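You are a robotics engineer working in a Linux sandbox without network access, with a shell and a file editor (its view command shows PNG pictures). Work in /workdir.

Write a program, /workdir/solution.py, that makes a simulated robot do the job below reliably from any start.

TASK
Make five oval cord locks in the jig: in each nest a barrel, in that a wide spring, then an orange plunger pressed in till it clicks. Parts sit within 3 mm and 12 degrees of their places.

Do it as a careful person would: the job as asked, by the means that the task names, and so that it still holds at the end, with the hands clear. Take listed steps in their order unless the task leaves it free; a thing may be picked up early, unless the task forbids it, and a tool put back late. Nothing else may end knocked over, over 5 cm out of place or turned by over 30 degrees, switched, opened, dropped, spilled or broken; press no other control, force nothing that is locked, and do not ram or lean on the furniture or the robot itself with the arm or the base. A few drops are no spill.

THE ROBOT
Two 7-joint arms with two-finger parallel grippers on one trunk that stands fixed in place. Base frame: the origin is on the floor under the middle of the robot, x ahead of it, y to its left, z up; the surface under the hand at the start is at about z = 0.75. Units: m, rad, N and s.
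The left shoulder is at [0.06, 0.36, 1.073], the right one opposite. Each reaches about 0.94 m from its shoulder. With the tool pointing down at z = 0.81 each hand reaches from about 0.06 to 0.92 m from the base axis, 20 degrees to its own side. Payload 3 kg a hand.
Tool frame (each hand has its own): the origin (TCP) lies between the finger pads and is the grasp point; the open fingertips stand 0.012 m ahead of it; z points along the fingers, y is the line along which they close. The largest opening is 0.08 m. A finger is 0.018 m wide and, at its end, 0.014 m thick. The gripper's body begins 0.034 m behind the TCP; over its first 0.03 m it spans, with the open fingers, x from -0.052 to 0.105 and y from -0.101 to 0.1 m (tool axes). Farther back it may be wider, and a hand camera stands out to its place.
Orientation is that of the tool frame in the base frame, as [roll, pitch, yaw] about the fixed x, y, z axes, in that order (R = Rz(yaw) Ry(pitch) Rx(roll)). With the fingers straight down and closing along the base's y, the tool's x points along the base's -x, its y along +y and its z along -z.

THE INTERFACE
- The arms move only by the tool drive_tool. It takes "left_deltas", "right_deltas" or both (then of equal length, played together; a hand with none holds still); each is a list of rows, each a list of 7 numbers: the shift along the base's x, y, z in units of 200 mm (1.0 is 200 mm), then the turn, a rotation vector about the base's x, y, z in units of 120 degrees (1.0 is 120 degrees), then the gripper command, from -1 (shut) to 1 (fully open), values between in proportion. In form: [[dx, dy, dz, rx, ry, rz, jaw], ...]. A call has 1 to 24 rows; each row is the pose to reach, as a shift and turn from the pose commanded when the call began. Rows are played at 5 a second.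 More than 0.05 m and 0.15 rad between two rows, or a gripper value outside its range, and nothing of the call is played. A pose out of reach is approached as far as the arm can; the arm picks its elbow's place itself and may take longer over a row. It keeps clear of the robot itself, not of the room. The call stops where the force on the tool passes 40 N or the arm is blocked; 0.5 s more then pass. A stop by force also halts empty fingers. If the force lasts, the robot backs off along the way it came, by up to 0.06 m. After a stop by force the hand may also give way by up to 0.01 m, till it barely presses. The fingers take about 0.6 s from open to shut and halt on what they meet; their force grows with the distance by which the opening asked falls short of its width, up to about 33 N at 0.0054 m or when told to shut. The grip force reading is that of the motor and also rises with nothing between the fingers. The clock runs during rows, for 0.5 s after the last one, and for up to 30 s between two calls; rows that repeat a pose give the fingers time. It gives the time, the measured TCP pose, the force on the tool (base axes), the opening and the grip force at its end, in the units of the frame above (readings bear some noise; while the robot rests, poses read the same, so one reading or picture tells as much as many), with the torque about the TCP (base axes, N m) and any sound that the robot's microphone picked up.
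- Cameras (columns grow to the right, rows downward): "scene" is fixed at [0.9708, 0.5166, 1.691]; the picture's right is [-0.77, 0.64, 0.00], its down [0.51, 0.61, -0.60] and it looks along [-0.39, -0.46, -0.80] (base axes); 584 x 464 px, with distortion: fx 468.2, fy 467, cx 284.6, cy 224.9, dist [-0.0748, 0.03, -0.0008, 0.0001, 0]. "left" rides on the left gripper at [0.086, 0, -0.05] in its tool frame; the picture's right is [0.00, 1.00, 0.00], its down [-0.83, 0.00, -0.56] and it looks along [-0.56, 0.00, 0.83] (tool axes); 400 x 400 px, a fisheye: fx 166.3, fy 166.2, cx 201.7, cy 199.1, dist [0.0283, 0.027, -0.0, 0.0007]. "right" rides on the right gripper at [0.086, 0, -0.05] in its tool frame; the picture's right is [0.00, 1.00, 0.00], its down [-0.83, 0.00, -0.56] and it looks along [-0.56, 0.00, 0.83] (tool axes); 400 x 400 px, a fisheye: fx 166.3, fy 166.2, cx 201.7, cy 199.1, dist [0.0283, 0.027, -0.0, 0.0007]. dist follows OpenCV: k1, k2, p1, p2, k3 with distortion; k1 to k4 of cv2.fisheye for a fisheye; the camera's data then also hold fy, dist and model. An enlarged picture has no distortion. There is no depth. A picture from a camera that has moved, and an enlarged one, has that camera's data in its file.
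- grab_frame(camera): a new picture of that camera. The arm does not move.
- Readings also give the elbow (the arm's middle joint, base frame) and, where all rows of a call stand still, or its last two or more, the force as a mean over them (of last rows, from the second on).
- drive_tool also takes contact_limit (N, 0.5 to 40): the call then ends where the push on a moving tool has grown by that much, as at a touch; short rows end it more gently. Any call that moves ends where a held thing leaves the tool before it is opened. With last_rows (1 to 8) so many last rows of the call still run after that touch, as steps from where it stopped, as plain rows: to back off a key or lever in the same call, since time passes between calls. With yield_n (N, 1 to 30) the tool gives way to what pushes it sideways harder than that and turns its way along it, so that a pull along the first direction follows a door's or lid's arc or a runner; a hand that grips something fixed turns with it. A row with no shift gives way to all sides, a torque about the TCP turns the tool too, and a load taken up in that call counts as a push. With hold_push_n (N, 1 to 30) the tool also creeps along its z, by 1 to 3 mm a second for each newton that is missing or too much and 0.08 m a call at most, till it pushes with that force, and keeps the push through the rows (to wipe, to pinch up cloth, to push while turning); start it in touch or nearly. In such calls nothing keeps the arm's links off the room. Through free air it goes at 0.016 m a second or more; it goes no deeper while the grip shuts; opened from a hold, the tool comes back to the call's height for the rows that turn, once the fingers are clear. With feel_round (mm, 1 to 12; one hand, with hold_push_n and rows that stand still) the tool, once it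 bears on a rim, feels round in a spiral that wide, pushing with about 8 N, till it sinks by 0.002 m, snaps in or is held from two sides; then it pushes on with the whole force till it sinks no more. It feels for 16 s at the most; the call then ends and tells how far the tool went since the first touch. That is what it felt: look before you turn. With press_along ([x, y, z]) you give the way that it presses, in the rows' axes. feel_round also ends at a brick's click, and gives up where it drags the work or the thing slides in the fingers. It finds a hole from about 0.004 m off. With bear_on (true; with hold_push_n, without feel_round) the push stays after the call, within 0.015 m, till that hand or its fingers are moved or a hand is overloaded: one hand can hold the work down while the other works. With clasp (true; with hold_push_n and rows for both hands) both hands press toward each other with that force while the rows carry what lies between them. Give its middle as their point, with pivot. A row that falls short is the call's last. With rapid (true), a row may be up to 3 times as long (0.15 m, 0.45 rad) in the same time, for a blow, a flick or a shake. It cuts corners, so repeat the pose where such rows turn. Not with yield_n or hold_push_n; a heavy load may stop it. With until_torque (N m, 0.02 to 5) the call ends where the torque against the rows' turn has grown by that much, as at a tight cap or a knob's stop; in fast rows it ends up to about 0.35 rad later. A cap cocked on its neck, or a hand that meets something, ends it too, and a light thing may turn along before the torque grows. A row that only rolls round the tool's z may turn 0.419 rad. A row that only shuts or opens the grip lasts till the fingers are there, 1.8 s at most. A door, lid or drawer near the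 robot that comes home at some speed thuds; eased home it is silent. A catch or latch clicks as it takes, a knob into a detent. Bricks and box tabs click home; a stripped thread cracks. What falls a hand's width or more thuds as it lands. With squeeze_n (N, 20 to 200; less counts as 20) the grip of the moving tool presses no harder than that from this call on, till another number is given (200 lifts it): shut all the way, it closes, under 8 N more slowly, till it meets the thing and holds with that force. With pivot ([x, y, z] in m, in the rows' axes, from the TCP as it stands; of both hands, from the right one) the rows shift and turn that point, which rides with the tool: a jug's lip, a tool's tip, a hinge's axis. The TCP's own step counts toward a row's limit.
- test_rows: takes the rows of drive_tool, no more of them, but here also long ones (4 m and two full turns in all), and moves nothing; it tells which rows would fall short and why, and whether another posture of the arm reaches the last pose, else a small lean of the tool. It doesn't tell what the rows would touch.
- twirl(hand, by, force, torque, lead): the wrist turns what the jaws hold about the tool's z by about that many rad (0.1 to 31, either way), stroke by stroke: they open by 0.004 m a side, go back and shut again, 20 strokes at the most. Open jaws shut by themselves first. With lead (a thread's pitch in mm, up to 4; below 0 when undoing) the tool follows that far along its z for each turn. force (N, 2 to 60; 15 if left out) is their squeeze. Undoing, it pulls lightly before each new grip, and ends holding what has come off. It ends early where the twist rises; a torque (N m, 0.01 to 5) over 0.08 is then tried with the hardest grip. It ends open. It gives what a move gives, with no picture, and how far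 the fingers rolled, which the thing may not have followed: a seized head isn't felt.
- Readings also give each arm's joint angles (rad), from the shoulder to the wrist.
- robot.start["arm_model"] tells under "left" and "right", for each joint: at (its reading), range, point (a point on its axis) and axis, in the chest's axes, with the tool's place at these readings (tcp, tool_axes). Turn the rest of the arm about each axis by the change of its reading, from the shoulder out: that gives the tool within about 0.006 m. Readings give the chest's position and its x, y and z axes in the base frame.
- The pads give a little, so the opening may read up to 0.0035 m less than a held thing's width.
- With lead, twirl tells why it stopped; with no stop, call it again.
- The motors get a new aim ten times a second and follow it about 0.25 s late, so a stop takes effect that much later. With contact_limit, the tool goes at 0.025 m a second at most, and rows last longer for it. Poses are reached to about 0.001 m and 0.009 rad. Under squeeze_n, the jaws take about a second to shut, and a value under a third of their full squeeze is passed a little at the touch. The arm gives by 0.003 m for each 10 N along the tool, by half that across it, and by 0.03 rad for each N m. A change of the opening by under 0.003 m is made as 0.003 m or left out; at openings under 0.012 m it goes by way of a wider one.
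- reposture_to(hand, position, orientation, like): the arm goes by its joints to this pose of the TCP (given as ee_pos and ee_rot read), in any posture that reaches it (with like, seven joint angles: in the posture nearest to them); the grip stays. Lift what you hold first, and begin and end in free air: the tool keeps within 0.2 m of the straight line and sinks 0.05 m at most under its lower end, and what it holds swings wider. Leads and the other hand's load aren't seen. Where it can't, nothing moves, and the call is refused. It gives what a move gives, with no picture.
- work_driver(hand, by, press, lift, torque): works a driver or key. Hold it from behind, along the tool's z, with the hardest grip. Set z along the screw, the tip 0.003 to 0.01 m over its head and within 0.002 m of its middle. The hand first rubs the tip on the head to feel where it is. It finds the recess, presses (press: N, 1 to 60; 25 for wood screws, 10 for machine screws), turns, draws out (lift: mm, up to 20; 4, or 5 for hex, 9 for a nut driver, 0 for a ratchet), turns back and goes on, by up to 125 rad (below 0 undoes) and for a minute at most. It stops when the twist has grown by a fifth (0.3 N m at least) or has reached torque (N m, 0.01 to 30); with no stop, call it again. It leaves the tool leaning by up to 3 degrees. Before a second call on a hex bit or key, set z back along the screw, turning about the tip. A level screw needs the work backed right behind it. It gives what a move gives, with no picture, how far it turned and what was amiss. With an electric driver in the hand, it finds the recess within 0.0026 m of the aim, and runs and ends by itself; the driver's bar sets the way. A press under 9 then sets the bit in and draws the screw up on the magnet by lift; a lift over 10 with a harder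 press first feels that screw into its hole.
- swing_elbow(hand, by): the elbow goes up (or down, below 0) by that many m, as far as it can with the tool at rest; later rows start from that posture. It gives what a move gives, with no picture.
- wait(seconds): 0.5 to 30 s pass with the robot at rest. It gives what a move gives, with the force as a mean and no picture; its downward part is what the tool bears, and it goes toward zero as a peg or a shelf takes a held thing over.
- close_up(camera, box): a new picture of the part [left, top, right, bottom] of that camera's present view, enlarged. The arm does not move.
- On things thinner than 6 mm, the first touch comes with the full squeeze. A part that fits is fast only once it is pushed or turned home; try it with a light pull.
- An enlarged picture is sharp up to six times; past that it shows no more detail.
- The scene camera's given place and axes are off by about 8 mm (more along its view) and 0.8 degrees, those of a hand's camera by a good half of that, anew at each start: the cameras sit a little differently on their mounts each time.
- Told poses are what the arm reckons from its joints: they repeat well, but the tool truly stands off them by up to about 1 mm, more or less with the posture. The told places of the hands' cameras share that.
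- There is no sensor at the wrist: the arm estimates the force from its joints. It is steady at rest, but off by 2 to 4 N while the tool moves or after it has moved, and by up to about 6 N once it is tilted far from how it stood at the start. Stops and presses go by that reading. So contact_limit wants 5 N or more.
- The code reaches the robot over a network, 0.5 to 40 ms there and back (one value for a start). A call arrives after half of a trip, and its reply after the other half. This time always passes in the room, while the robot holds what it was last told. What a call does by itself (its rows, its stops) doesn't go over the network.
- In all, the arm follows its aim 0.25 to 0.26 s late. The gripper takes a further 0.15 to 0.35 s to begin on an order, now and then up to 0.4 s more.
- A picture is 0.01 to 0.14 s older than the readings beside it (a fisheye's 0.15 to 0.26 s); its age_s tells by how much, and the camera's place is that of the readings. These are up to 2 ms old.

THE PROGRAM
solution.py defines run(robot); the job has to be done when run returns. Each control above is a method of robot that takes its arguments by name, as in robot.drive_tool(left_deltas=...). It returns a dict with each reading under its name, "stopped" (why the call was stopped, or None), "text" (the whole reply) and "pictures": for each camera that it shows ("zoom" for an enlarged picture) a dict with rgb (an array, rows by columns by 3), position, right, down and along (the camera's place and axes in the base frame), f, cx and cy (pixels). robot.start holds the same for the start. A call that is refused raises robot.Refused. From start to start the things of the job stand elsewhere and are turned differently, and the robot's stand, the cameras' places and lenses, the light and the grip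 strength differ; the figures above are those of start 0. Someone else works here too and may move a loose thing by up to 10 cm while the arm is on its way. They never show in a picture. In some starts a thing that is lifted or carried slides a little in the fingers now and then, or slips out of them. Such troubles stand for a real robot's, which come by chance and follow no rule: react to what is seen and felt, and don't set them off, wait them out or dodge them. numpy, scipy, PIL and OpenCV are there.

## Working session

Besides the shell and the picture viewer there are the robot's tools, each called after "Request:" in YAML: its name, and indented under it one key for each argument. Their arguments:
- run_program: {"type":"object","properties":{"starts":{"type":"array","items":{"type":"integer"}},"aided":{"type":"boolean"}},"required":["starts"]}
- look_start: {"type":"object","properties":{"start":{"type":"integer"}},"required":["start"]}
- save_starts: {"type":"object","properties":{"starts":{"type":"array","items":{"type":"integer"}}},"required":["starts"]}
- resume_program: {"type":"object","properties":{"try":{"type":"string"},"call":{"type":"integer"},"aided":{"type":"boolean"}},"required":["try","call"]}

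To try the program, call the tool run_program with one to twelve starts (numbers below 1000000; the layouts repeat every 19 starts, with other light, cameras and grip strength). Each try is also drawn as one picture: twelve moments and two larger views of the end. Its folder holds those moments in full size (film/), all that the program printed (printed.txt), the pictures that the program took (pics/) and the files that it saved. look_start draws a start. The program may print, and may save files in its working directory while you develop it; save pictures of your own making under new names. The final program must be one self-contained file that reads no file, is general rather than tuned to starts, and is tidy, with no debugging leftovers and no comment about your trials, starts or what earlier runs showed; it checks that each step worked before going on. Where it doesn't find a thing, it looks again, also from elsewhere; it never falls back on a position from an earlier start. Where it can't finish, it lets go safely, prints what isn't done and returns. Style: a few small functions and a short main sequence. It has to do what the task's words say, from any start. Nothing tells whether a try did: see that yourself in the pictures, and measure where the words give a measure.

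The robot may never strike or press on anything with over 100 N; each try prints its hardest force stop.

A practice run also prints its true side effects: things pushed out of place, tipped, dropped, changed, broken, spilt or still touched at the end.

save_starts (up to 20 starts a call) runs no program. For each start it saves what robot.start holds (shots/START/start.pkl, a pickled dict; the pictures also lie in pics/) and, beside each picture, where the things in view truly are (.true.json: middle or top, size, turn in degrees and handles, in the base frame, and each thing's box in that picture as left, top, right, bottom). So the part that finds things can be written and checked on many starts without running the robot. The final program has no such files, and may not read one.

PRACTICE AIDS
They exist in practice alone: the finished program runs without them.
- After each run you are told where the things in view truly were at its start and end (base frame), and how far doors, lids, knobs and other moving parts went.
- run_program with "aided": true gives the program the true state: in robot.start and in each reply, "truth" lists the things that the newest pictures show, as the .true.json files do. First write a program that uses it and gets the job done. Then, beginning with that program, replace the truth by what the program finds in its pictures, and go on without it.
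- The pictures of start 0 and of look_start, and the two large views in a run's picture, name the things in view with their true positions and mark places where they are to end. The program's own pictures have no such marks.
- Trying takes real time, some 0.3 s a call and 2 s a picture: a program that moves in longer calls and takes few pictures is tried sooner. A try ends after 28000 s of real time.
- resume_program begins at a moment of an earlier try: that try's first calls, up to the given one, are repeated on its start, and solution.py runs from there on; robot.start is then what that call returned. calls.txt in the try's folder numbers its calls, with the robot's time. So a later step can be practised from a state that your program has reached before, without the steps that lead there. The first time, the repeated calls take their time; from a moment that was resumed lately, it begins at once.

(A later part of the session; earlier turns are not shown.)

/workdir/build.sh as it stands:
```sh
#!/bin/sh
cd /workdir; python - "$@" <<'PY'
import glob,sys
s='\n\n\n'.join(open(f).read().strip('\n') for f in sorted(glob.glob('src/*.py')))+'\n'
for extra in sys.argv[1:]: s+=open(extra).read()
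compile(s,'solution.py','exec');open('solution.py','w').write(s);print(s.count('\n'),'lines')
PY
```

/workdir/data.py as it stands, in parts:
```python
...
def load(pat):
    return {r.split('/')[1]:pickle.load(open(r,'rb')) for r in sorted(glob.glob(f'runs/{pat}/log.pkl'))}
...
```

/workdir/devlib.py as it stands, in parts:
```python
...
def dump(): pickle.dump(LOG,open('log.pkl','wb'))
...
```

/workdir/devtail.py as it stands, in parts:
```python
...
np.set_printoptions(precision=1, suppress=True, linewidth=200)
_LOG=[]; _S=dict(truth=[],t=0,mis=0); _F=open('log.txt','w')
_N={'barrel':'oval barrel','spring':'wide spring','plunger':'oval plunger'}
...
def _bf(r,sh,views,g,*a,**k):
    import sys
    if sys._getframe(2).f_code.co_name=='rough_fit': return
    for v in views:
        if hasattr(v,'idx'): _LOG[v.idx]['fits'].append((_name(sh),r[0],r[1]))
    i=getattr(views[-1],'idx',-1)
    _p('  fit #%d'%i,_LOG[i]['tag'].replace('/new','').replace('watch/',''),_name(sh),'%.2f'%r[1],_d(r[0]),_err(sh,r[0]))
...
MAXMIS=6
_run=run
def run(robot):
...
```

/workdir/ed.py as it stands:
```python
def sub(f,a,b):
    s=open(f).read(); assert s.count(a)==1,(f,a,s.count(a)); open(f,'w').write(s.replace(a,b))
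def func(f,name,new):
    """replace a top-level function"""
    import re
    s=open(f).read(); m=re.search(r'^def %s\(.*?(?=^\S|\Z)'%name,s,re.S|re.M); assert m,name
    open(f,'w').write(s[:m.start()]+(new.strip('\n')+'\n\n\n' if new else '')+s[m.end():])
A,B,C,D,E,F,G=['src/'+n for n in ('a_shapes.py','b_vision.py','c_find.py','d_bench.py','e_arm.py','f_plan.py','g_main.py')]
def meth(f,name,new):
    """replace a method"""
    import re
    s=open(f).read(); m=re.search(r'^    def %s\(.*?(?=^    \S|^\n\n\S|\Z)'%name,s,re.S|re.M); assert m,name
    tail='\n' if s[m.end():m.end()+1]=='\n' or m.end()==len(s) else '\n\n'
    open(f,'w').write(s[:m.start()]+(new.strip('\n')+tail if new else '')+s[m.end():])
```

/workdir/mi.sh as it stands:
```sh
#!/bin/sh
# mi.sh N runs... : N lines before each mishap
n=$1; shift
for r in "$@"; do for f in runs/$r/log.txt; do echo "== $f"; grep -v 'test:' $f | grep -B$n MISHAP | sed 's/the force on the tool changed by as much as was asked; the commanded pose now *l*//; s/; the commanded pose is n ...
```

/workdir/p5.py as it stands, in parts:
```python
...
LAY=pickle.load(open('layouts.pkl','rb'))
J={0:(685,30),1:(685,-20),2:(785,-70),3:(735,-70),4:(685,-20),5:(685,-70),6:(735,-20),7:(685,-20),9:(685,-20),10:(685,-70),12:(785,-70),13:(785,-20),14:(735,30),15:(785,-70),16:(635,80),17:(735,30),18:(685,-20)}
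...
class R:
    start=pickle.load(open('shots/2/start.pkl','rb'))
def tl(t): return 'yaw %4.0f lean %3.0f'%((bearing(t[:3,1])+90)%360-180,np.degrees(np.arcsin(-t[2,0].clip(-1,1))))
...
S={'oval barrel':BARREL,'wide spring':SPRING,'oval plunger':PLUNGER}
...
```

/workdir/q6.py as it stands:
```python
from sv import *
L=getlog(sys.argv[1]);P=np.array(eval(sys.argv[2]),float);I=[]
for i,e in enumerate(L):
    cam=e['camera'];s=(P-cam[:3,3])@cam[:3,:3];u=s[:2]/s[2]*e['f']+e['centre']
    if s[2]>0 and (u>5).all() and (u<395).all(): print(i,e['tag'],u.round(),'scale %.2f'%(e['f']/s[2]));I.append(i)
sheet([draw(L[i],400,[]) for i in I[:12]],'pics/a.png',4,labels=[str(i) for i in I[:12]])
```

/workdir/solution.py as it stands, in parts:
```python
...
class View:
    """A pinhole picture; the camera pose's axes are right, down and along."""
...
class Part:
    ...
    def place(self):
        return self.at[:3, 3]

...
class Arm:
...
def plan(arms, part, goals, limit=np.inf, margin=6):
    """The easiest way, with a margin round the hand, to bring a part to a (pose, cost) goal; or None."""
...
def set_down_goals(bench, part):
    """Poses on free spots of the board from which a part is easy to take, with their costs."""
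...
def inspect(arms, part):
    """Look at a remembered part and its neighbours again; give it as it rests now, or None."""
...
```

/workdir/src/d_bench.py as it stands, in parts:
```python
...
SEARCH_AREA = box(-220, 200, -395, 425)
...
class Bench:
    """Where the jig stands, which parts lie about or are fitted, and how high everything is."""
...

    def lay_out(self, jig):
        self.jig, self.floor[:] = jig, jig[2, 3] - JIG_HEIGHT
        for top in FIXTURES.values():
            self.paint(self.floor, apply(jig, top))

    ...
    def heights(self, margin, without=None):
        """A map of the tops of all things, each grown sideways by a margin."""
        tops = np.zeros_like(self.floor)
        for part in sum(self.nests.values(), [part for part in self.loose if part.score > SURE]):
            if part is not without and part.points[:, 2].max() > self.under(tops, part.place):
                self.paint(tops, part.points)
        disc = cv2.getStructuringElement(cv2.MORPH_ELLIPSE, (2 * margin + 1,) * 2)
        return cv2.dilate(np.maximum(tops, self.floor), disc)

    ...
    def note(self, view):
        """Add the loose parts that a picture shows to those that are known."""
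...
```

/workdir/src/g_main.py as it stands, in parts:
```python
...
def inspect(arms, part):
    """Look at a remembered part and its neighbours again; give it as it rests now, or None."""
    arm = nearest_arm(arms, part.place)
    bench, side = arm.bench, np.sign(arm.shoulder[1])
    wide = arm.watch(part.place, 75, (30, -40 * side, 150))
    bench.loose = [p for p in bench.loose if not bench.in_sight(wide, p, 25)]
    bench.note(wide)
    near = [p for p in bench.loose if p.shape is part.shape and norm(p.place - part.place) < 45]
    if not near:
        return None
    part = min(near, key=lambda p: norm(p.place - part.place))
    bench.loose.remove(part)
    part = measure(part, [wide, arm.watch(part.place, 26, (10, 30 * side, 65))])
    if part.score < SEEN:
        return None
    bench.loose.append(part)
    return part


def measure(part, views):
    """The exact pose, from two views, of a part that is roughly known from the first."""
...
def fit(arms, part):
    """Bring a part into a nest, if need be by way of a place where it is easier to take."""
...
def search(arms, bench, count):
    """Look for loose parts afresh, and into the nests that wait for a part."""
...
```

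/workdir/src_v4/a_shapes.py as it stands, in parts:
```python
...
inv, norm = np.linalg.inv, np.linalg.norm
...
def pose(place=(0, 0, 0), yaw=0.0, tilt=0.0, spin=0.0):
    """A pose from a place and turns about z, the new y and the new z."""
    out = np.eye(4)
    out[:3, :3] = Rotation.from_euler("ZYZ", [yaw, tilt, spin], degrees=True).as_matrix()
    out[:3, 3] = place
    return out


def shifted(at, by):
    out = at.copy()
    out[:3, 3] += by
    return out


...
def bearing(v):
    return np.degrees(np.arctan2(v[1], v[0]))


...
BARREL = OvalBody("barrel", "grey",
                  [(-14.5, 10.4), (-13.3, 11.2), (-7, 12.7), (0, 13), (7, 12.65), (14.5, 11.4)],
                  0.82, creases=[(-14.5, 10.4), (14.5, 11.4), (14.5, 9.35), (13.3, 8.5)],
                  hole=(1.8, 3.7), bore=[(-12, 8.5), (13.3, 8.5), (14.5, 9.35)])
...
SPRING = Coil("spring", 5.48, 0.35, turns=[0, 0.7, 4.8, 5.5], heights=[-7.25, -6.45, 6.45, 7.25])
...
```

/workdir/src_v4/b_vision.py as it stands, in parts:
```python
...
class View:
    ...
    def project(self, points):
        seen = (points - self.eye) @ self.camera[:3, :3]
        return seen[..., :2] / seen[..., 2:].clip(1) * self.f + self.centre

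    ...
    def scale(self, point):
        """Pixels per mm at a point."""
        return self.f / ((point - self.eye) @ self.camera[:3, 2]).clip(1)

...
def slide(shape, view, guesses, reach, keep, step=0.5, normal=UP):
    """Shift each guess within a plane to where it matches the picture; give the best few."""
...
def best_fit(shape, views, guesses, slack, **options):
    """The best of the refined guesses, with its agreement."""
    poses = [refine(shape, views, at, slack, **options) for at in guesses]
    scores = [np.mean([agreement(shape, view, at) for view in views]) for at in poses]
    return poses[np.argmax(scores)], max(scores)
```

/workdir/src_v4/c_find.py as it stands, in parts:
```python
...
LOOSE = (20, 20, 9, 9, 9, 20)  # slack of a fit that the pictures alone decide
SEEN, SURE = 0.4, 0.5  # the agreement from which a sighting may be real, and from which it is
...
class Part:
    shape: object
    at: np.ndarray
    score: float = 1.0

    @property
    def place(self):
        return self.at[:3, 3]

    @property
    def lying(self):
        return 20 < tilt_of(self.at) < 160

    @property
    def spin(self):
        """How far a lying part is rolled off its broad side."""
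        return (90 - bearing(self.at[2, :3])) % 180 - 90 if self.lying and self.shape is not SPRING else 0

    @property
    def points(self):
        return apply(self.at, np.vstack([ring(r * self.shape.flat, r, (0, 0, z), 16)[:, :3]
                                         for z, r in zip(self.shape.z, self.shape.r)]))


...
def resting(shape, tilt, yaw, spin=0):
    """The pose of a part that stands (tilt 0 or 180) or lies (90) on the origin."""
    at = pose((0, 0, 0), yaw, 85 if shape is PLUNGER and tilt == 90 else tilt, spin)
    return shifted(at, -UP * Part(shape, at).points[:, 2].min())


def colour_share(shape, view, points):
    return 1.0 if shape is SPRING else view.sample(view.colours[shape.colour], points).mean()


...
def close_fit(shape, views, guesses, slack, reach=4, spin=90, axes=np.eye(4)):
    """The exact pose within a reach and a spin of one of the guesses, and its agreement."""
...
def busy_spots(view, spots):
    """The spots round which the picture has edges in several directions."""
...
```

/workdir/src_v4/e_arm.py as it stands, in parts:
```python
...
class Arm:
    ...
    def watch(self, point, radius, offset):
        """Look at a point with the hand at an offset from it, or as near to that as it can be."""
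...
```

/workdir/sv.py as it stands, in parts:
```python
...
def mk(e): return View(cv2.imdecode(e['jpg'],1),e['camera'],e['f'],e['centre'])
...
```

View /workdir/pics/a.png

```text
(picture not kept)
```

```bash
cd /workdir; cat > q8.py <<'E'
# weakest first-survey sightings of true parts
from p5 import *
import re
rows=[]
for f in sorted(glob.glob('runs/01[4-9]*/log.txt')+glob.glob('runs/02*/log.txt')):
    k=int(re.search(r'start(\d+)',f)[1])%19
    l=next((l for l in open(f) if 'SURVEY' in l),None)
    if not l: continue
    Sg=[(n,float(s),np.array([int(x),int(y)])) for n,s,x,y in re.findall(r'([bps])(\d\.\d\d)\((-?\d+),(-?\d+)\)',l)]
    for t in LAY[k]:
        if t['name'] in S:
            c=np.array(t['centre'][:2])*1e3;n=S[t['name']].name[0]
            rows.append((max([s for m,s,p in Sg if m==n and norm(p-c)<14],default=0),f[5:16],k,n,c-J[k],t['tilt']))
print(len(rows))
for r in sorted(rows,key=lambda r:r[0])[:45]: print(*r)
E
python q8.py
```

```text
570
0 016_start12 12 b [-207.  -14.] 92
0 025_start21 2 p [-155.   97.] 85
0 025_start31 12 b [ 76. 237.] 92
0.42 014_start5/ 5 b [ 89. 199.] 92
0.42 023_start51 13 b [ 85. 151.] 92
0.44 016_start12 12 b [ 76. 237.] 92
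0.46 014_start9/ 9 b [  -9. -158.] 0
0.47 020_start43 5 b [ 89. 199.] 92
0.47 023_start49 11 b [-217. -114.] 92
0.47 023_start51 13 s [ 71. 286.] 90
0.48 014_start18 18 b [ 91. 188.] 92
0.5 023_start56 18 b [ 91. 188.] 92
0.5 025_start30 11 b [-215. -313.] 92
0.52 020_start46 8 p [-193. -198.] 84
0.53 020_start41 3 b [-204.  231.] 87
0.53 023_start73 16 b [-210. -156.] 88
0.54 014_start11 11 b [-217. -114.] 92
0.54 014_start13 13 s [-83. 190.] 0
0.54 014_start5/ 5 b [-210.  -42.] 92
0.54 023_start49 11 b [-215. -313.] 92
0.55 014_start11 11 b [-215. -313.] 92
0.55 020_start55 17 b [-207. -247.] 92
0.55 023_start44 6 p [-196. -284.] 84
0.56 020_start43 5 b [-80.  37.] 0
0.56 020_start54 16 b [-210. -156.] 88
0.56 023_start44 6 s [ 40. 213.] 0
0.56 025_start30 11 b [-217. -114.] 92
0.57 016_start14 14 s [-121.   56.] 0
0.58 014_start9/ 9 b [-172.  -78.] 0
0.58 020_start43 5 p [-114. -135.] 85
0.58 023_start48 10 s [ 82. 272.] 90
0.58 025_start45 7 s [ 64. 113.] 0
0.59 014_start10 10 b [-152.  -75.] 0
0.59 016_start14 14 b [ 49. 213.] 0
0.59 016_start17 17 b [-170.  108.] 0
0.59 020_start42 4 s [ 62. 137.] 0
0.59 020_start46 8 b [ -35. -155.] 0
0.59 023_start51 13 s [-83. 190.] 0
0.59 023_start57 0 b [-86. 252.] 0
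0.6 014_start9/ 9 b [ -60. -104.] 0
0.6 016_start16 16 b [-210. -156.] 88
0.6 016_start6/ 6 s [ 40. 213.] 0
0.6 016_start6/ 6 p [-196. -284.] 84
0.6 023_start47 9 b [  -9. -158.] 0
0.6 023_start57 0 s [ 39. 198.] 0
```

```bash
cd /workdir; cat > q9.py <<'E'
# collect views of lying barrels
from p5 import *
import re
out=[];surv=[]
for f in sorted(glob.glob('runs/01[4-9]*/log.pkl')+glob.glob('runs/02*/log.pkl')):
    k=int(re.search(r'start(\d+)',f)[1])%19
    L=pickle.load(open(f,'rb'));n=0
    for i,e in enumerate(L):
        if 'survey' not in e['tag'] and 'inspect' not in e['tag']: continue
        if 'survey' in e['tag']: surv.append((f[5:16],k,i,e))
        for t in e['truth']:
            if t['name']=='oval barrel' and t['tilt']>45:
                P=np.array(t['centre'])*1e3;cam=e['camera'];s=(P-cam[:3,3])@cam[:3,:3];u=s[:2]/s[2]*e['f']+e['centre'];sc=e['f']/s[2]
                if sc<3.5 and (u>20*sc).all() and (u<400-20*sc).all() and n<16: out.append((f[5:16],k,i,e,t));n+=1
pickle.dump(out,open('/tmp/lying.pkl','wb'));pickle.dump(surv,open('/tmp/surv.pkl','wb'));print(len(out),len(surv))
E
python q9.py; cat > q10.py <<'E'
from p5 import *
import os
D=pickle.load(open('/tmp/lying.pkl','rb'));old=rough_fit
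def v1(shape,view,spot,reach):
    p=old(shape,view,spot,reach)
    if p.score<.28: return p
    q=Part(shape,*close_fit(shape,[view],[p.at,p.at@pose(tilt=180)],LOOSE))
    return max(p,q,key=lambda p:p.score)
def v2(shape,view,spot,reach):
    ways = [*product([90], range(0, 360, 15), (0, 130, 230)), *product((0, 180), range(0, 180, 30))]
    g = slide(shape, view, [shifted(resting(shape, *way), spot) for way in ways], reach, 6, 1.0)
    g = slide(shape, view, g, 2, 3)
    p=Part(shape,g[0])
    g += [slide(shape,view,[pose(p.place,bearing(p.at[:3,2])+d+e,90) for e in (-8,0,8)],3,1)[0] for d in (0,180)]
    return Part(shape,*best_fit(shape, [view], g, LOOSE, reach=2))
def v3(shape,view,spot,reach):
    ways = [*product([90], range(0, 360, 15), (0, 130, 230)), *product((0, 180), range(0, 180, 30))]
    g = slide(shape, view, [shifted(resting(shape, *way), spot) for way in ways], reach, 16, 1.0)
    g = slide(shape, view, g, 2, 8)
    return Part(shape,*best_fit(shape, [view], g, LOOSE, reach=1.2))
fs=[eval(a) for a in sys.argv[1:]];R_=[];T=np.zeros(len(fs))
for run,k,i,e,t in D:
    b=Bench();b.lay_out(pose((*J[k],780.7)));v=mk(e);P=np.array(t['centre'])*1e3
    spots=b.spots(SEARCH_AREA,30);spots=spots[abs(spots-P)[:,:2].max(1)<22];busy=busy_spots(v,spots);r=[]
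    for j,f in enumerate(fs):
        t0=time.time();r.append(max([p.score for sp in busy for p in [f(BARREL,v,sp,17)] if norm(v.project(p.place)-v.project(P))<6*v.scale(P)],default=0));T[j]+=time.time()-t0
    R_.append(r)
    if min(r)<.44: print(run,i,P,len(busy),np.array(r),flush=True)
R_=np.array(R_);print('mean',R_.mean(0),'<.4',(R_<.4).sum(0),'<.45',(R_<.45).sum(0),'<.5',(R_<.5).sum(0),'time',T)
E
export OMP_NUM_THREADS=1 OPENBLAS_NUM_THREADS=1; (timeout 500 python q10.py v2 v3 > /tmp/b.txt &); timeout 500 python q10.py old v1; sleep 20; cat /tmp/b.txt
```

```text
111 878
014_start5/ 12 [774. 129. 760.] 2 [0.43 0.47]
014_start5/ 29 [774. 129. 760.] 2 [0.4  0.55]
014_start5/ 31 [774. 129. 760.] 2 [0.4  0.62]
014_start5/ 75 [774. 129. 760.] 2 [0.41 0.41]
014_start5/ 77 [774. 129. 760.] 2 [0.42 0.64]
016_start12 12 [861. 167. 760.] 1 [0.44 0.45]
016_start12 14 [861. 167. 760.] 1 [0.43 0.43]
016_start12 15 [578. -84. 762.] 3 [0.38 0.49]
023_start51 14 [870. 131. 760.] 1 [0.42 0.64]
025_start31 12 [861. 167. 760.] 1 [0.3  0.34]
025_start31 14 [861. 167. 760.] 1 [0.36 0.38]
025_start31 58 [861. 167. 760.] 1 [0.43 0.43]
025_start31 60 [861. 167. 760.] 1 [0.35 0.38]
025_start31 69 [861. 167. 760.] 1 [0.36 0.52]
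025_start31 74 [861. 167. 760.] 1 [0.31 0.31]
025_start31 75 [861. 167. 760.] 1 [0.35 0.43]
025_start31 89 [861. 167. 760.] 1 [0.31 0.34]
025_start31 92 [861. 167. 760.] 1 [0.32 0.41]
025_start31 93 [861. 167. 760.] 1 [0.33 0.42]
025_start31 104 [861. 167. 760.] 1 [0.33 0.33]
025_start31 107 [861. 167. 760.] 1 [0.32 0.46]
mean [0.59 0.63] <.4 [13  6] <.45 [24 14] <.5 [33 19] time [36.58 49.36]
016_start12 15 [578. -84. 762.] 3 [0.38 0.35]
025_start31 12 [861. 167. 760.] 1 [0.35 0.32]
025_start31 14 [861. 167. 760.] 1 [0.4  0.49]
025_start31 58 [861. 167. 760.] 1 [0.43 0.44]
025_start31 60 [861. 167. 760.] 1 [0.41 0.41]
025_start31 69 [861. 167. 760.] 1 [0.36 0.46]
025_start31 74 [861. 167. 760.] 1 [0.37 0.41]
025_start31 75 [861. 167. 760.] 1 [0.35 0.38]
025_start31 89 [861. 167. 760.] 1 [0.31 0.32]
025_start31 92 [861. 167. 760.] 1 [0.4  0.43]
025_start31 93 [861. 167. 760.] 1 [0.33 0.32]
025_start31 104 [861. 167. 760.] 1 [0.33 0.41]
025_start31 107 [861. 167. 760.] 1 [0.43 0.45]
mean [0.62 0.6 ] <.4 [9 5] <.45 [16 13] <.5 [20 24] time [39.84 43.18]
```

```bash
cd /workdir; python - <<'E'
from ed import *
sub('q10.py','fs=[eval(a)','''def V(z=9,rot=9,keep=(6,3),reach2=2,flip=False,second=False,step=.5):
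  def f(shape,view,spot,reach):
    slack=(20,20,z,rot,rot,20)
    ways = [*product([90], range(0, 360, 15), (0, 130, 230)), *product((0, 180), range(0, 180, 30))]
    g = slide(shape, view, [shifted(resting(shape, *way), spot) for way in ways], reach, keep[0], 1.0)
    g = slide(shape, view, g, 2, keep[1],step)
    if flip:
        p=Part(shape,g[0])
        g += [slide(shape,view,[pose(p.place,bearing(p.at[:3,2])+d+e,90) for e in (-8,0,8)],3,1)[0] for d in (0,180)]
    p=Part(shape,*best_fit(shape, [view], g, slack, reach=reach2))
    if second and p.score>.25:
        p=max(p,Part(shape,*close_fit(shape,[view],[p.at,p.at@pose(tilt=180)],LOOSE if second==2 else slack)),key=lambda p:p.score)
    return p
  return f
if os.environ.get('POW'):
    import inspect as I,textwrap
    s=open('src/b_vision.py').read().replace('np.sqrt(lengths.sum())','lengths.sum()**'+os.environ['POW']);exec(s);import sv;sv.View=View
fs=[eval(a)''')
sub('q10.py','if min(r)<.44:','if min(r)<.42:')
E
export OMP_NUM_THREADS=1 OPENBLAS_NUM_THREADS=1; (POW=0.8 timeout 550 python q10.py "V()" "V(z=.5)" "V(z=.5,second=2)" "V(keep=(16,6),reach2=1.2)" > /tmp/b.txt &); timeout 550 python q10.py "V(z=.5)" "V(z=.5,flip=True)" "V(z=.5,second=2)" "V(z=.3,rot=1,second=2)"; sleep 10; cat /tmp/b.txt
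```

```text
014_start5/ 29 [774. 129. 760.] 2 [0.35 0.51 0.4  0.55]
014_start5/ 31 [774. 129. 760.] 2 [0.4  0.62 0.64 0.63]
014_start5/ 75 [774. 129. 760.] 2 [0.38 0.46 0.41 0.41]
014_start5/ 77 [774. 129. 760.] 2 [0.41 0.61 0.64 0.64]
016_start12 12 [861. 167. 760.] 1 [0.37 0.4  0.45 0.45]
016_start12 14 [861. 167. 760.] 1 [0.34 0.53 0.55 0.54]
016_start12 15 [578. -84. 762.] 3 [0.32 0.32 0.34 0.48]
016_start12 45 [861. 167. 760.] 1 [0.34 0.55 0.6  0.6 ]
023_start51 14 [870. 131. 760.] 1 [0.4  0.5  0.63 0.48]
025_start31 12 [861. 167. 760.] 1 [0.29 0.31 0.33 0.24]
025_start31 14 [861. 167. 760.] 1 [0.29 0.34 0.49 0.33]
025_start31 60 [861. 167. 760.] 1 [0.31 0.35 0.38 0.38]
025_start31 69 [861. 167. 760.] 1 [0.27 0.34 0.55 0.55]
025_start31 71 [861. 167. 760.] 1 [0.4  0.43 0.4  0.33]
025_start31 74 [861. 167. 760.] 1 [0.3  0.36 0.31 0.3 ]
025_start31 75 [861. 167. 760.] 1 [0.26 0.31 0.41 0.33]
025_start31 84 [861. 167. 760.] 1 [0.32 0.38 0.4  0.36]
025_start31 89 [861. 167. 760.] 1 [0.31 0.31 0.32 0.24]
025_start31 92 [861. 167. 760.] 1 [0.34 0.34 0.45 0.45]
025_start31 93 [861. 167. 760.] 1 [0.22 0.3  0.22 0.22]
025_start31 104 [861. 167. 760.] 1 [0.31 0.38 0.32 0.34]
025_start31 107 [861. 167. 760.] 1 [0.31 0.36 0.34 0.34]
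mean [0.57 0.61 0.63 0.62] <.4 [21 13 10 11] <.45 [25 17 15 15] <.5 [36 23 21 17] time [38.25 41.83 51.69 50.96]
014_start5/ 29 [774. 129. 760.] 2 [0.4  0.35 0.55 0.55]
014_start5/ 75 [774. 129. 760.] 2 [0.41 0.38 0.44 0.5 ]
014_start5/ 77 [774. 129. 760.] 2 [0.42 0.41 0.64 0.63]
016_start12 12 [861. 167. 760.] 1 [0.44 0.37 0.45 0.43]
016_start12 15 [578. -84. 762.] 3 [0.38 0.   0.   0.35]
025_start31 12 [861. 167. 760.] 1 [0.31 0.31 0.34 0.32]
025_start31 14 [861. 167. 760.] 1 [0.5  0.34 0.46 0.49]
025_start31 60 [861. 167. 760.] 1 [0.35 0.31 0.38 0.4 ]
025_start31 69 [861. 167. 760.] 1 [0.49 0.3  0.5  0.46]
025_start31 71 [861. 167. 760.] 1 [0.4  0.38 0.45 0.45]
025_start31 74 [861. 167. 760.] 1 [0.31 0.3  0.31 0.41]
025_start31 75 [861. 167. 760.] 1 [0.41 0.29 0.48 0.38]
025_start31 84 [861. 167. 760.] 1 [0.46 0.32 0.5  0.45]
025_start31 89 [861. 167. 760.] 1 [0.31 0.31 0.32 0.32]
025_start31 92 [861. 167. 760.] 1 [0.44 0.33 0.42 0.43]
025_start31 93 [861. 167. 760.] 1 [0.33 0.22 0.22 0.32]
025_start31 104 [861. 167. 760.] 1 [0.41 0.39 0.41 0.41]
025_start31 107 [861. 167. 760.] 1 [0.32 0.31 0.42 0.45]
mean [0.6  0.58 0.63 0.6 ] <.4 [ 8 17  6  5] <.45 [18 21 12 14] <.5 [26 29 17 25] time [37.8  37.81 51.43 42.34]
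```

```bash
cd /workdir; cat > q11.py <<'E'
from p5 import *
import sv,os
D=pickle.load(open('/tmp/surv.pkl','rb'));old=sv.rough_fit
def v1(shape,view,spot,reach):
    ways = [*product([90], range(0, 360, 15), (0, 130, 230)), *product((0, 180), range(0, 180, 30))]
    guesses = slide(shape, view, [shifted(resting(shape, *way), spot) for way in ways], reach, 6, 1.0)
    at, score = best_fit(shape, [view], slide(shape, view, guesses, 2, 3), LOOSE, reach=2)
    if .7*SEEN<score<SURE and shape is not SPRING:
        at,score=max((at,score),close_fit(shape,[view],[at,at@pose(tilt=180)],LOOSE),key=lambda f:f[1])
    core = (Part(shape, at).points + at[:3, 3]) / 2
    return Part(shape, at, score * min(1, 0.3 + colour_share(shape, view, core)))
sv.rough_fit=eval(sys.argv[1]);sv.LAYERS=(BARREL,)
if os.environ.get('POW'):
    exec(open('src/b_vision.py').read().replace('np.sqrt(lengths.sum())','lengths.sum()**'+os.environ['POW']),sv.__dict__)
G=[];T=[];t0=time.time()
for run,k,i,e in D[::6]:
    b=Bench();b.lay_out(pose((*J[k],780.7)));b.note(mk(e))
    for p in b.loose:
        (T if any(t['name'] in S and norm((np.array(t['centre'])*1e3-p.place)[:2])<14 for t in e['truth']) else G).append(p.score)
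print(sys.argv[1],os.environ.get('POW'),len(D[::6]),'views; true',len(T),np.sort(T)[:20],'ghosts',len(G),np.sort(G)[::-1][:30],time.time()-t0)
E
export OMP_NUM_THREADS=1 OPENBLAS_NUM_THREADS=1; (POW=0.8 timeout 550 python q11.py v1 > /tmp/b.txt &); timeout 550 python q11.py old; sleep 60; cat /tmp/b.txt; cat st.py; python st.py '02[035]*' | cut -c1-220
```

```text
old None 147 views; true 79 [0.43 0.44 0.51 0.54 0.54 0.54 0.55 0.56 0.57 0.58 0.59 0.6  0.6  0.6  0.6  0.6  0.61 0.62 0.62 0.63] ghosts 11 [0.48 0.47 0.45 0.44 0.42 0.42 0.41 0.4  0.4  0.4  0.4 ] 242.53541660308838
v1 0.8 147 views; true 82 [0.41 0.42 0.42 0.43 0.51 0.54 0.54 0.55 0.57 0.58 0.59 0.6  0.6  0.6  0.62 0.62 0.62 0.62 0.63 0.64] ghosts 22 [0.5  0.5  0.5  0.45 0.44 0.44 0.44 0.43 0.43 0.43 0.43 0.43 0.43 0.42 0.42 0.42 0.42 0.41 0.4  0.4  0.4  0.4 ] 296.1987295150757
import sys,glob,re,collections,numpy as np
D=collections.defaultdict(list)
for f in sorted(glob.glob(f'runs/{sys.argv[1]}/log.txt')):
    for l in open(f):
        m=re.search(r'fit #(\d+) (\S+) (\S+) (-?[\d.]+) \[.*?\] yaw \S+ tilt (\S+) ?(?:err \[(.*?)\] yaw (\S+) tilt (\S+))?',l)
        if m:
            e=np.array(m[6].split(),float) if m[6] else np.zeros(3)
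            D[m[2].split('/')[0],m[3]].append((float(m[4]),np.linalg.norm(e),f.split('/')[1].replace('_start',':')+'#'+m[1]))
for k,v in sorted(D.items()):
    print(*k,len(v),'med %.2f'%np.median([x[0] for x in v]),'low',' '.join('%.2f@%s'%(x[0],x[2]) for x in sorted(v)[:3]),'| err',' '.join('%.1f@%s'%(x[1],x[2]) for x in sorted(v,key=lambda x:-x[1])[:2]))
calibrate FINGERS 52 med 0.85 low 0.81@023:57#8 0.81@025:34#4 0.82@020:39#8 | err 0.0@020:39#4 0.0@020:39#8
insert NEST 130 med 0.80 low 0.56@020:54#59 0.56@025:45#40 0.59@020:43#50 | err 0.0@020:39#24 0.0@020:39#32
insert SUNK[BARREL] 230 med 0.75 low 0.58@023:57#180 0.64@023:51#129 0.65@023:45#101 | err 3.1@025:20#139 2.5@025:20#172
inspect BARREL 176 med 0.71 low 0.19@020:55#50 0.27@020:43#22 0.37@023:51#69 | err 95.2@020:43#22 55.4@020:55#50
inspect PLUNGER 295 med 0.79 low 0.15@023:49#132 0.16@023:49#132 0.47@020:41#121 | err 92.5@023:49#132 92.4@023:49#132
inspect SPRING 159 med 0.75 low 0.30@023:48#129 0.40@025:22#80 0.44@025:20#104 | err 5.8@023:48#101 5.3@025:20#104
measure_jig JIG 78 med 0.87 low 0.63@023:48#2 0.68@025:45#10 0.69@025:20#2 | err 0.0@020:39#2 0.0@020:39#6
pick BARREL 152 med 0.78 low 0.13@023:51#23 0.58@023:56#79 0.61@023:51#70 | err 63.9@023:51#23 2.7@020:43#57
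pick PLUNGER 175 med 0.86 low 0.08@025:26#113 0.42@020:41#122 0.58@023:47#128 | err 79.2@025:26#113 3.3@020:41#122
pick SPRING 139 med 0.77 low 0.01@025:20#63 0.09@023:44#63 0.59@020:41#81 | err 67.8@023:44#63 52.4@025:20#63
see_fitted BARREL 32 med 0.23 low 0.14@023:56#61 0.19@023:51#43 0.20@023:56#61 | err 129.3@023:51#41 126.2@023:51#41
see_fitted PLUNGER 45 med 0.25 low 0.20@020:43#144 0.22@023:57#176 0.22@023:48#171 | err 165.9@023:51#165 143.3@020:43#144
see_fitted SPRING 197 med 0.36 low 0.02@023:48#112 0.03@023:57#96 0.04@023:49#94 | err 168.8@023:44#76 168.0@023:44#79
see_fitted SUNK[BARREL] 291 med 0.70 low 0.14@023:51#41 0.15@023:56#59 0.15@025:31#150 | err 129.9@023:51#41 111.9@023:51#43
see_fitted SUNK[PLUNGER] 143 med 0.65 low 0.13@023:57#176 0.14@023:51#165 0.15@023:51#161 | err 170.7@023:51#165 136.1@023:51#163
see_held BARREL 269 med 0.74 low 0.41@020:43#36 0.58@020:55#24 0.62@025:30#62 | err 2.5@020:43#36 2.1@020:43#67
see_held HELD_SPRING 259 med 0.62 low 0.54@023:51#103 0.55@020:46#77 0.55@020:46#74 | err 3.1@023:45#67 2.9@023:45#66
see_held PLUNGER 220 med 0.81 low 0.70@023:73#166 0.71@020:39#135 0.73@025:20#184 | err 3.0@025:20#141 2.5@025:20#174
```

```bash
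cd /workdir; python - <<'E'
from ed import *
sub(C,'''    core = (Part(shape, at).points''','''    if 0.7 * SEEN < score < SURE and shape is not SPRING:  # the outline may fit, but not the end or the hole
        at, score = max((at, score), close_fit(shape, [view], [at, at @ pose(tilt=180)], LOOSE),
                        key=lambda fit: fit[1])
    core = (Part(shape, at).points''')
sub(G,'''    if not near:
        return None
    part = min(near, key=lambda p: norm(p.place - part.place))
    bench.loose.remove(part)
    part = measure(part, [wide, arm.watch(part.place, 26, (10, 30 * side, 65))])
    if part.score < SEEN:
''','''    if near:
        part = min(near, key=lambda p: norm(p.place - part.place))
    bench.loose = [p for p in bench.loose if p is not part]
    part = measure(part, [wide, arm.watch(part.place, 26, (10, 30 * side, 65))])
    if part.score < SEEN or any(p.shape is part.shape and norm(p.place - part.place) < 6 for p in bench.fitted):
''')
sub(D,'''        for part in sum(self.nests.values(), [part for part in self.loose if part.score > SURE]):''',
'''        for part in [part for part in self.loose if part.score > SURE] + self.fitted:''')
sub(D,'''    def lay_out(self, jig):''','''    @property
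    def fitted(self):
        return sum(self.nests.values(), [])

    def lay_out(self, jig):''')
E
grep SURVEY runs/025_start21/log.txt; python q6.py 025_start21 "(630,27,766)" | head -5;  ./mi.sh 7 025_start20 | tail -12; sed -n '/MISHAP the right hand did not/,+6p' runs/025_start20/log.txt | cut -c1-200; grep -A12 'fit #104' runs/025_start20/log.txt | cut -c1-200|head -16; python sv.py 025_start21 "[13,15]" 2 500
```

```text
 119.4 SURVEY cpu 40 b0.74(630,-139) b0.70(724,-28) b0.70(778,156) b0.70(628,-193) b0.67(614,-331) p0.88(732,-102) p0.79(769,-314) p0.77(700,-281) p0.76(646,-39) p0.74(703,-205) s0.83(601,81) s0.83(718,-151) s0.80(778,290) s0.79(659,-82) s0.64(834,63)
0 find_jig/set_up [207. 175.] scale 0.27
13 watch/survey [ 68. 212.] scale 1.72
15 watch/survey [337. 211.] scale 1.73
82 watch/inspect [ 49. 305.] scale 2.25
99 watch/inspect [211. 169.] scale 2.52
 366.2 PLAN spring (526,-52) tilt 0 cpu 0.8 right yaw 49 lean 5 -> [ 685.7 -112.4  802.3] yaw -120 tilt 0 yaw 0 lean 4 held [-2.  0. 13.]
 372.0   fit #63 pick/carry SPRING 0.01 [523.9 -58.2 768.1] yaw -71 tilt 0 err [-39.1  34.8   2.1] yaw 0 tilt 0
 372.0 MISHAP the spring has moved
--
1013.9     right hand out of reach, approached as far as the arm can: row 5 (row 5: joint 5, 6 at its end (1 is at the shoulder); short by 0.009 m and 0.017 rad)
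1013.9    SHORT right  yaw -7 lean 36 [666.8 -29.6 902.4] [ -1.6  -2.2 -25.6] [ 0.4 -0.3  0.6] [ 0.9  0.9 -0.3  1.2  2.8 -0.6 -2.1]
1015.5     right hand out of reach, approached as far as the arm can: row 5 (row 5: joint 5, 6 at its end (1 is at the shoulder); short by 0.036 m and 0.087 rad)
1015.5    SHORT right  yaw 0 lean 0 [ 490.  -197.9 1100. ] [ 154.2  146.2 -199.8] [ -0.3 -32.9  -5.4] [ 0.8  0.8 -0.3  1.4  2.8 -0.6 -2.1]
1018.2     right hand out of reach, approached as far as the arm can: row 11 (row 11: joint 5, 6 at its end (1 is at the shoulder); short by 0.025 m and 0.017 rad)
1018.2    SHORT right  yaw -5 lean 33 [ 490.  -197.9 1100. ] [ 38.3  36.3 -51.3] [ 0.5 -0.5  0.3] [ 1.5  0.2 -1.   2.   2.9 -0.6 -2.3]
1023.0    REPOSTURE
1023.0 MISHAP the right hand did not arrive (out of reach)
1023.0 MISHAP the right hand did not arrive (out of reach)
1097.1 SURVEY cpu 34 b0.43(829,186) p0.85(621,-99) p0.79(625,76) s0.44(651,-140) s0.43(662,-141) s0.41(651,96) s0.40(459,77) s0.40(714,-141)
1104.5   fit #164 see_fitted SUNK[PLUNGER] 0.61 [684.9 -21.  805.2] yaw 91 tilt 1 err [-0.1  0.   1.2] yaw -0 tilt 1
1109.8   fit #166 see_fitted SUNK[PLUNGER] 0.17 [680.   21.5 812.7] yaw 80 tilt 6 err [-5.  42.5  8.7] yaw -11 tilt 6
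1109.8   fit #166 see_fitted PLUNGER 0.24 [659.1  30.2 814.5] yaw 86 tilt 171 err [-25.9  51.2  10.5] yaw -5 tilt 171
1123.0   fit #168 see_fitted SUNK[PLUNGER] 0.16 [687.5  67.6 809.4] yaw 39 tilt 1 err [63.5 -8.4 43.4] yaw -74 tilt -84
1123.0   fit #168 see_fitted PLUNGER 0.26 [661.8  76.5 812.5] yaw 83 tilt 173 err [37.8  0.5 46.5] yaw -30 tilt 88
 613.2   fit #104 inspect SPRING 0.66 [486.3  19.8 756.8] yaw 82 tilt 90 err [ 0.3 -0.2  0.8] yaw 0 tilt 0
 613.2   fit #104 inspect SPRING 0.44 [491.2  19.  756.3] yaw 82 tilt 81 err [ 5.2 -1.   0.3] yaw 0 tilt -9
 613.2 PLAN spring (486,20) tilt 90 cpu 0.6 None
 613.2 PLAN spring (486,20) tilt 90 cpu 0.9 right yaw 172 lean -40 -> [534.9  -0.2 768.6] yaw 90 tilt 10 yaw 0 lean 40 held [-1. -0. 13.]
 624.2   fit #105 pick/carry SPRING 0.71 [486.4  19.8 756.8] yaw 81 tilt 89 err [ 0.4 -0.2  0.8] yaw 0 tilt -1
 627.2   lower left -0.1
 629.1   grip 0.0 -> 10.7 [ 0.4  0.6  0.4  2.1 -1.8  0.7 -0.7]
 639.6   fit #106 see_held/set_down HELD_SPRING 0.61 [535.5  -0.3 783.1] yaw -89 tilt 12 err [-0.5 -0.3  0.1] yaw 0 tilt 1
 642.5   lower left -0.3
 644.2   grip 16.7 -> 16.6 [ 1.6  1.  -0.8  2.3 -0.  -0.2  1.2]
 646.6     right hand out of reach, approached as far as the arm can: row 1
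 654.6   fit #108 inspect SPRING 0.75 [535.   -0.4 767.3] yaw 1 tilt 0 err [-0.  -0.4  1.3] yaw 0 tilt 0
 654.6 PLAN spring (535,-0) tilt 0 cpu 0.8 right yaw 115 lean 5 -> [685.5 -20.3 803. ] yaw 120 tilt 0 yaw 0 lean 5 held [ 0. -0. 13.]
 662.9   fit #109 pick/carry SPRING 0.72 [535.   -0.8 767.3] yaw -4 tilt 1 err [-0.  -0.8  1.3] yaw 0 tilt 1
```

View /workdir/pics/a.png

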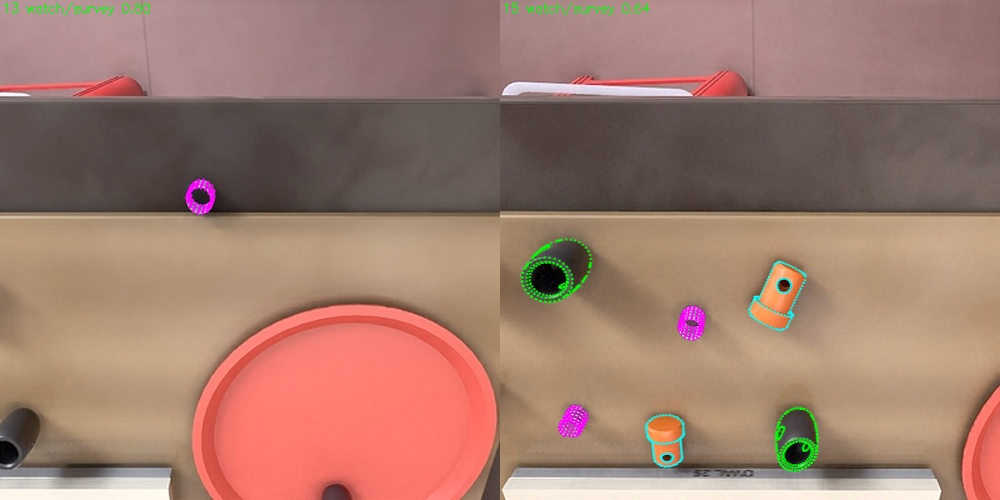

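```bash
cd /workdir; ./build.sh; awk 'length>110' solution.py; python -m pyflakes solution.py 2>&1 | head; ./build.sh devtail.py; python - <<'E'
exec(open('solution.py').read().split('_run=run')[0].replace("open('log.txt','w')","open('/tmp/l.txt','w')"))
import pickle
class R: start=pickle.load(open('shots/2/start.pkl','rb'))
b=Bench();b.lay_out(pose((685,-20,780.7)));arms=[Arm(R,'right',b),Arm(R,'left',b)];Arm.can_visit=lambda s,g:True
p=Part(SPRING,pose((749,93,757.5)));b.loose=[p]
plan(arms,p,set_down_goals(b,p),margin=2)
L=pickle.load(open('runs/025_start31/log.pkl','rb'));it=iter([45,46]);mk=lambda e:View(cv2.imdecode(e['jpg'],1),e['camera'],e['f'],e['centre'])
Arm.watch=lambda s,*a:mk(L[next(it)]);b.lay_out(pose((785,-70,780.7)));_LOG.append(dict(tag='x'))
p=Part(BARREL,pose((578,-84,762),7,90),.42);b.loose=[p];print(inspect(arms,p).score,len(b.loose))
print(open('/tmp/l.txt').read())
E
```

```text
1229 lines
    if part.score < SEEN or any(p.shape is part.shape and norm(p.place - part.place) < 6 for p in bench.fitted):
python3.13: No module named pyflakes
1314 linesTraceback (most recent call last):
  File "<stdin>", line 9, in <module>
  File "<string>", line 939, in inspect
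  File "<string>", line 1270, in new
  File "<string>", line 1287, in _note
AttributeError: 'View' object has no attribute 'idx'
```

```bash
cd /workdir; python - <<'E'
from ed import *
sub(G,'''    if part.score < SEEN or any(p.shape is part.shape and norm(p.place - part.place) < 6 for p in bench.fitted):''',
'''    counted = any(p.shape is part.shape and norm(p.place - part.place) < 6 for p in bench.fitted)
    if part.score < SEEN or counted:''')
E
./build.sh; awk 'length>110' solution.py; python - <<'E'
exec(open('solution.py').read())
import pickle
class R: start=pickle.load(open('shots/2/start.pkl','rb'))
b=Bench();arms=[Arm(R,'right',b),Arm(R,'left',b)]
L=pickle.load(open('runs/025_start31/log.pkl','rb'));it=iter([45,46]);mk=lambda e:View(cv2.imdecode(e['jpg'],1),e['camera'],e['f'],e['centre'])
Arm.watch=lambda s,*a:mk(L[next(it)]);b.lay_out(pose((785,-70,780.7)))
p=Part(BARREL,pose((578,-84,762),7,90),.42);b.loose=[p];print(inspect(arms,p).score,[(p.shape.name,p.place.round()) for p in b.loose])
E
cat /tmp/l.txt; ./build.sh devtail.py
```

```text
1230 lines
0.6896105144479501 [('spring', array([638., -13., 767.])), ('plunger', array([637., -65., 773.])), ('barrel', array([577., -85., 762.]))]
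   0.0 PLAN TIGHT spring (749,93) tilt 0 cpu 0.7 left yaw -45 lean 30 -> [535.    0.  766.8] yaw 90 tilt 0 yaw -45 lean 30 held [ 9.  0. 14.]
   0.0   fit #-1 x BARREL 0.46 [545.8 -86.9 765.8] yaw 6 tilt 88 
   0.0   fit #-1 x PLUNGER 0.42 [636.5 -64.7 772.7] yaw 147 tilt 8 
   0.0   fit #-1 x PLUNGER 0.75 [648.3 -68.2 767.7] yaw 53 tilt 87 
   0.0   fit #-1 x BARREL 0.35 [607.7 -20.1 782.8] yaw 1 tilt 89 
   0.0   fit #-1 x PLUNGER 0.40 [646.7 -55.9 767.1] yaw 112 tilt 80 
1315 lines
```

```bash
cd /workdir; python - <<'E'
from ed import *
sub('devtail.py',"if sys._getframe(2).f_code.co_name=='rough_fit': return","if 'rough_fit' in (sys._getframe(2).f_code.co_name,sys._getframe(3).f_code.co_name): return")
E
./build.sh devtail.py
```

```text
1315 lines
```

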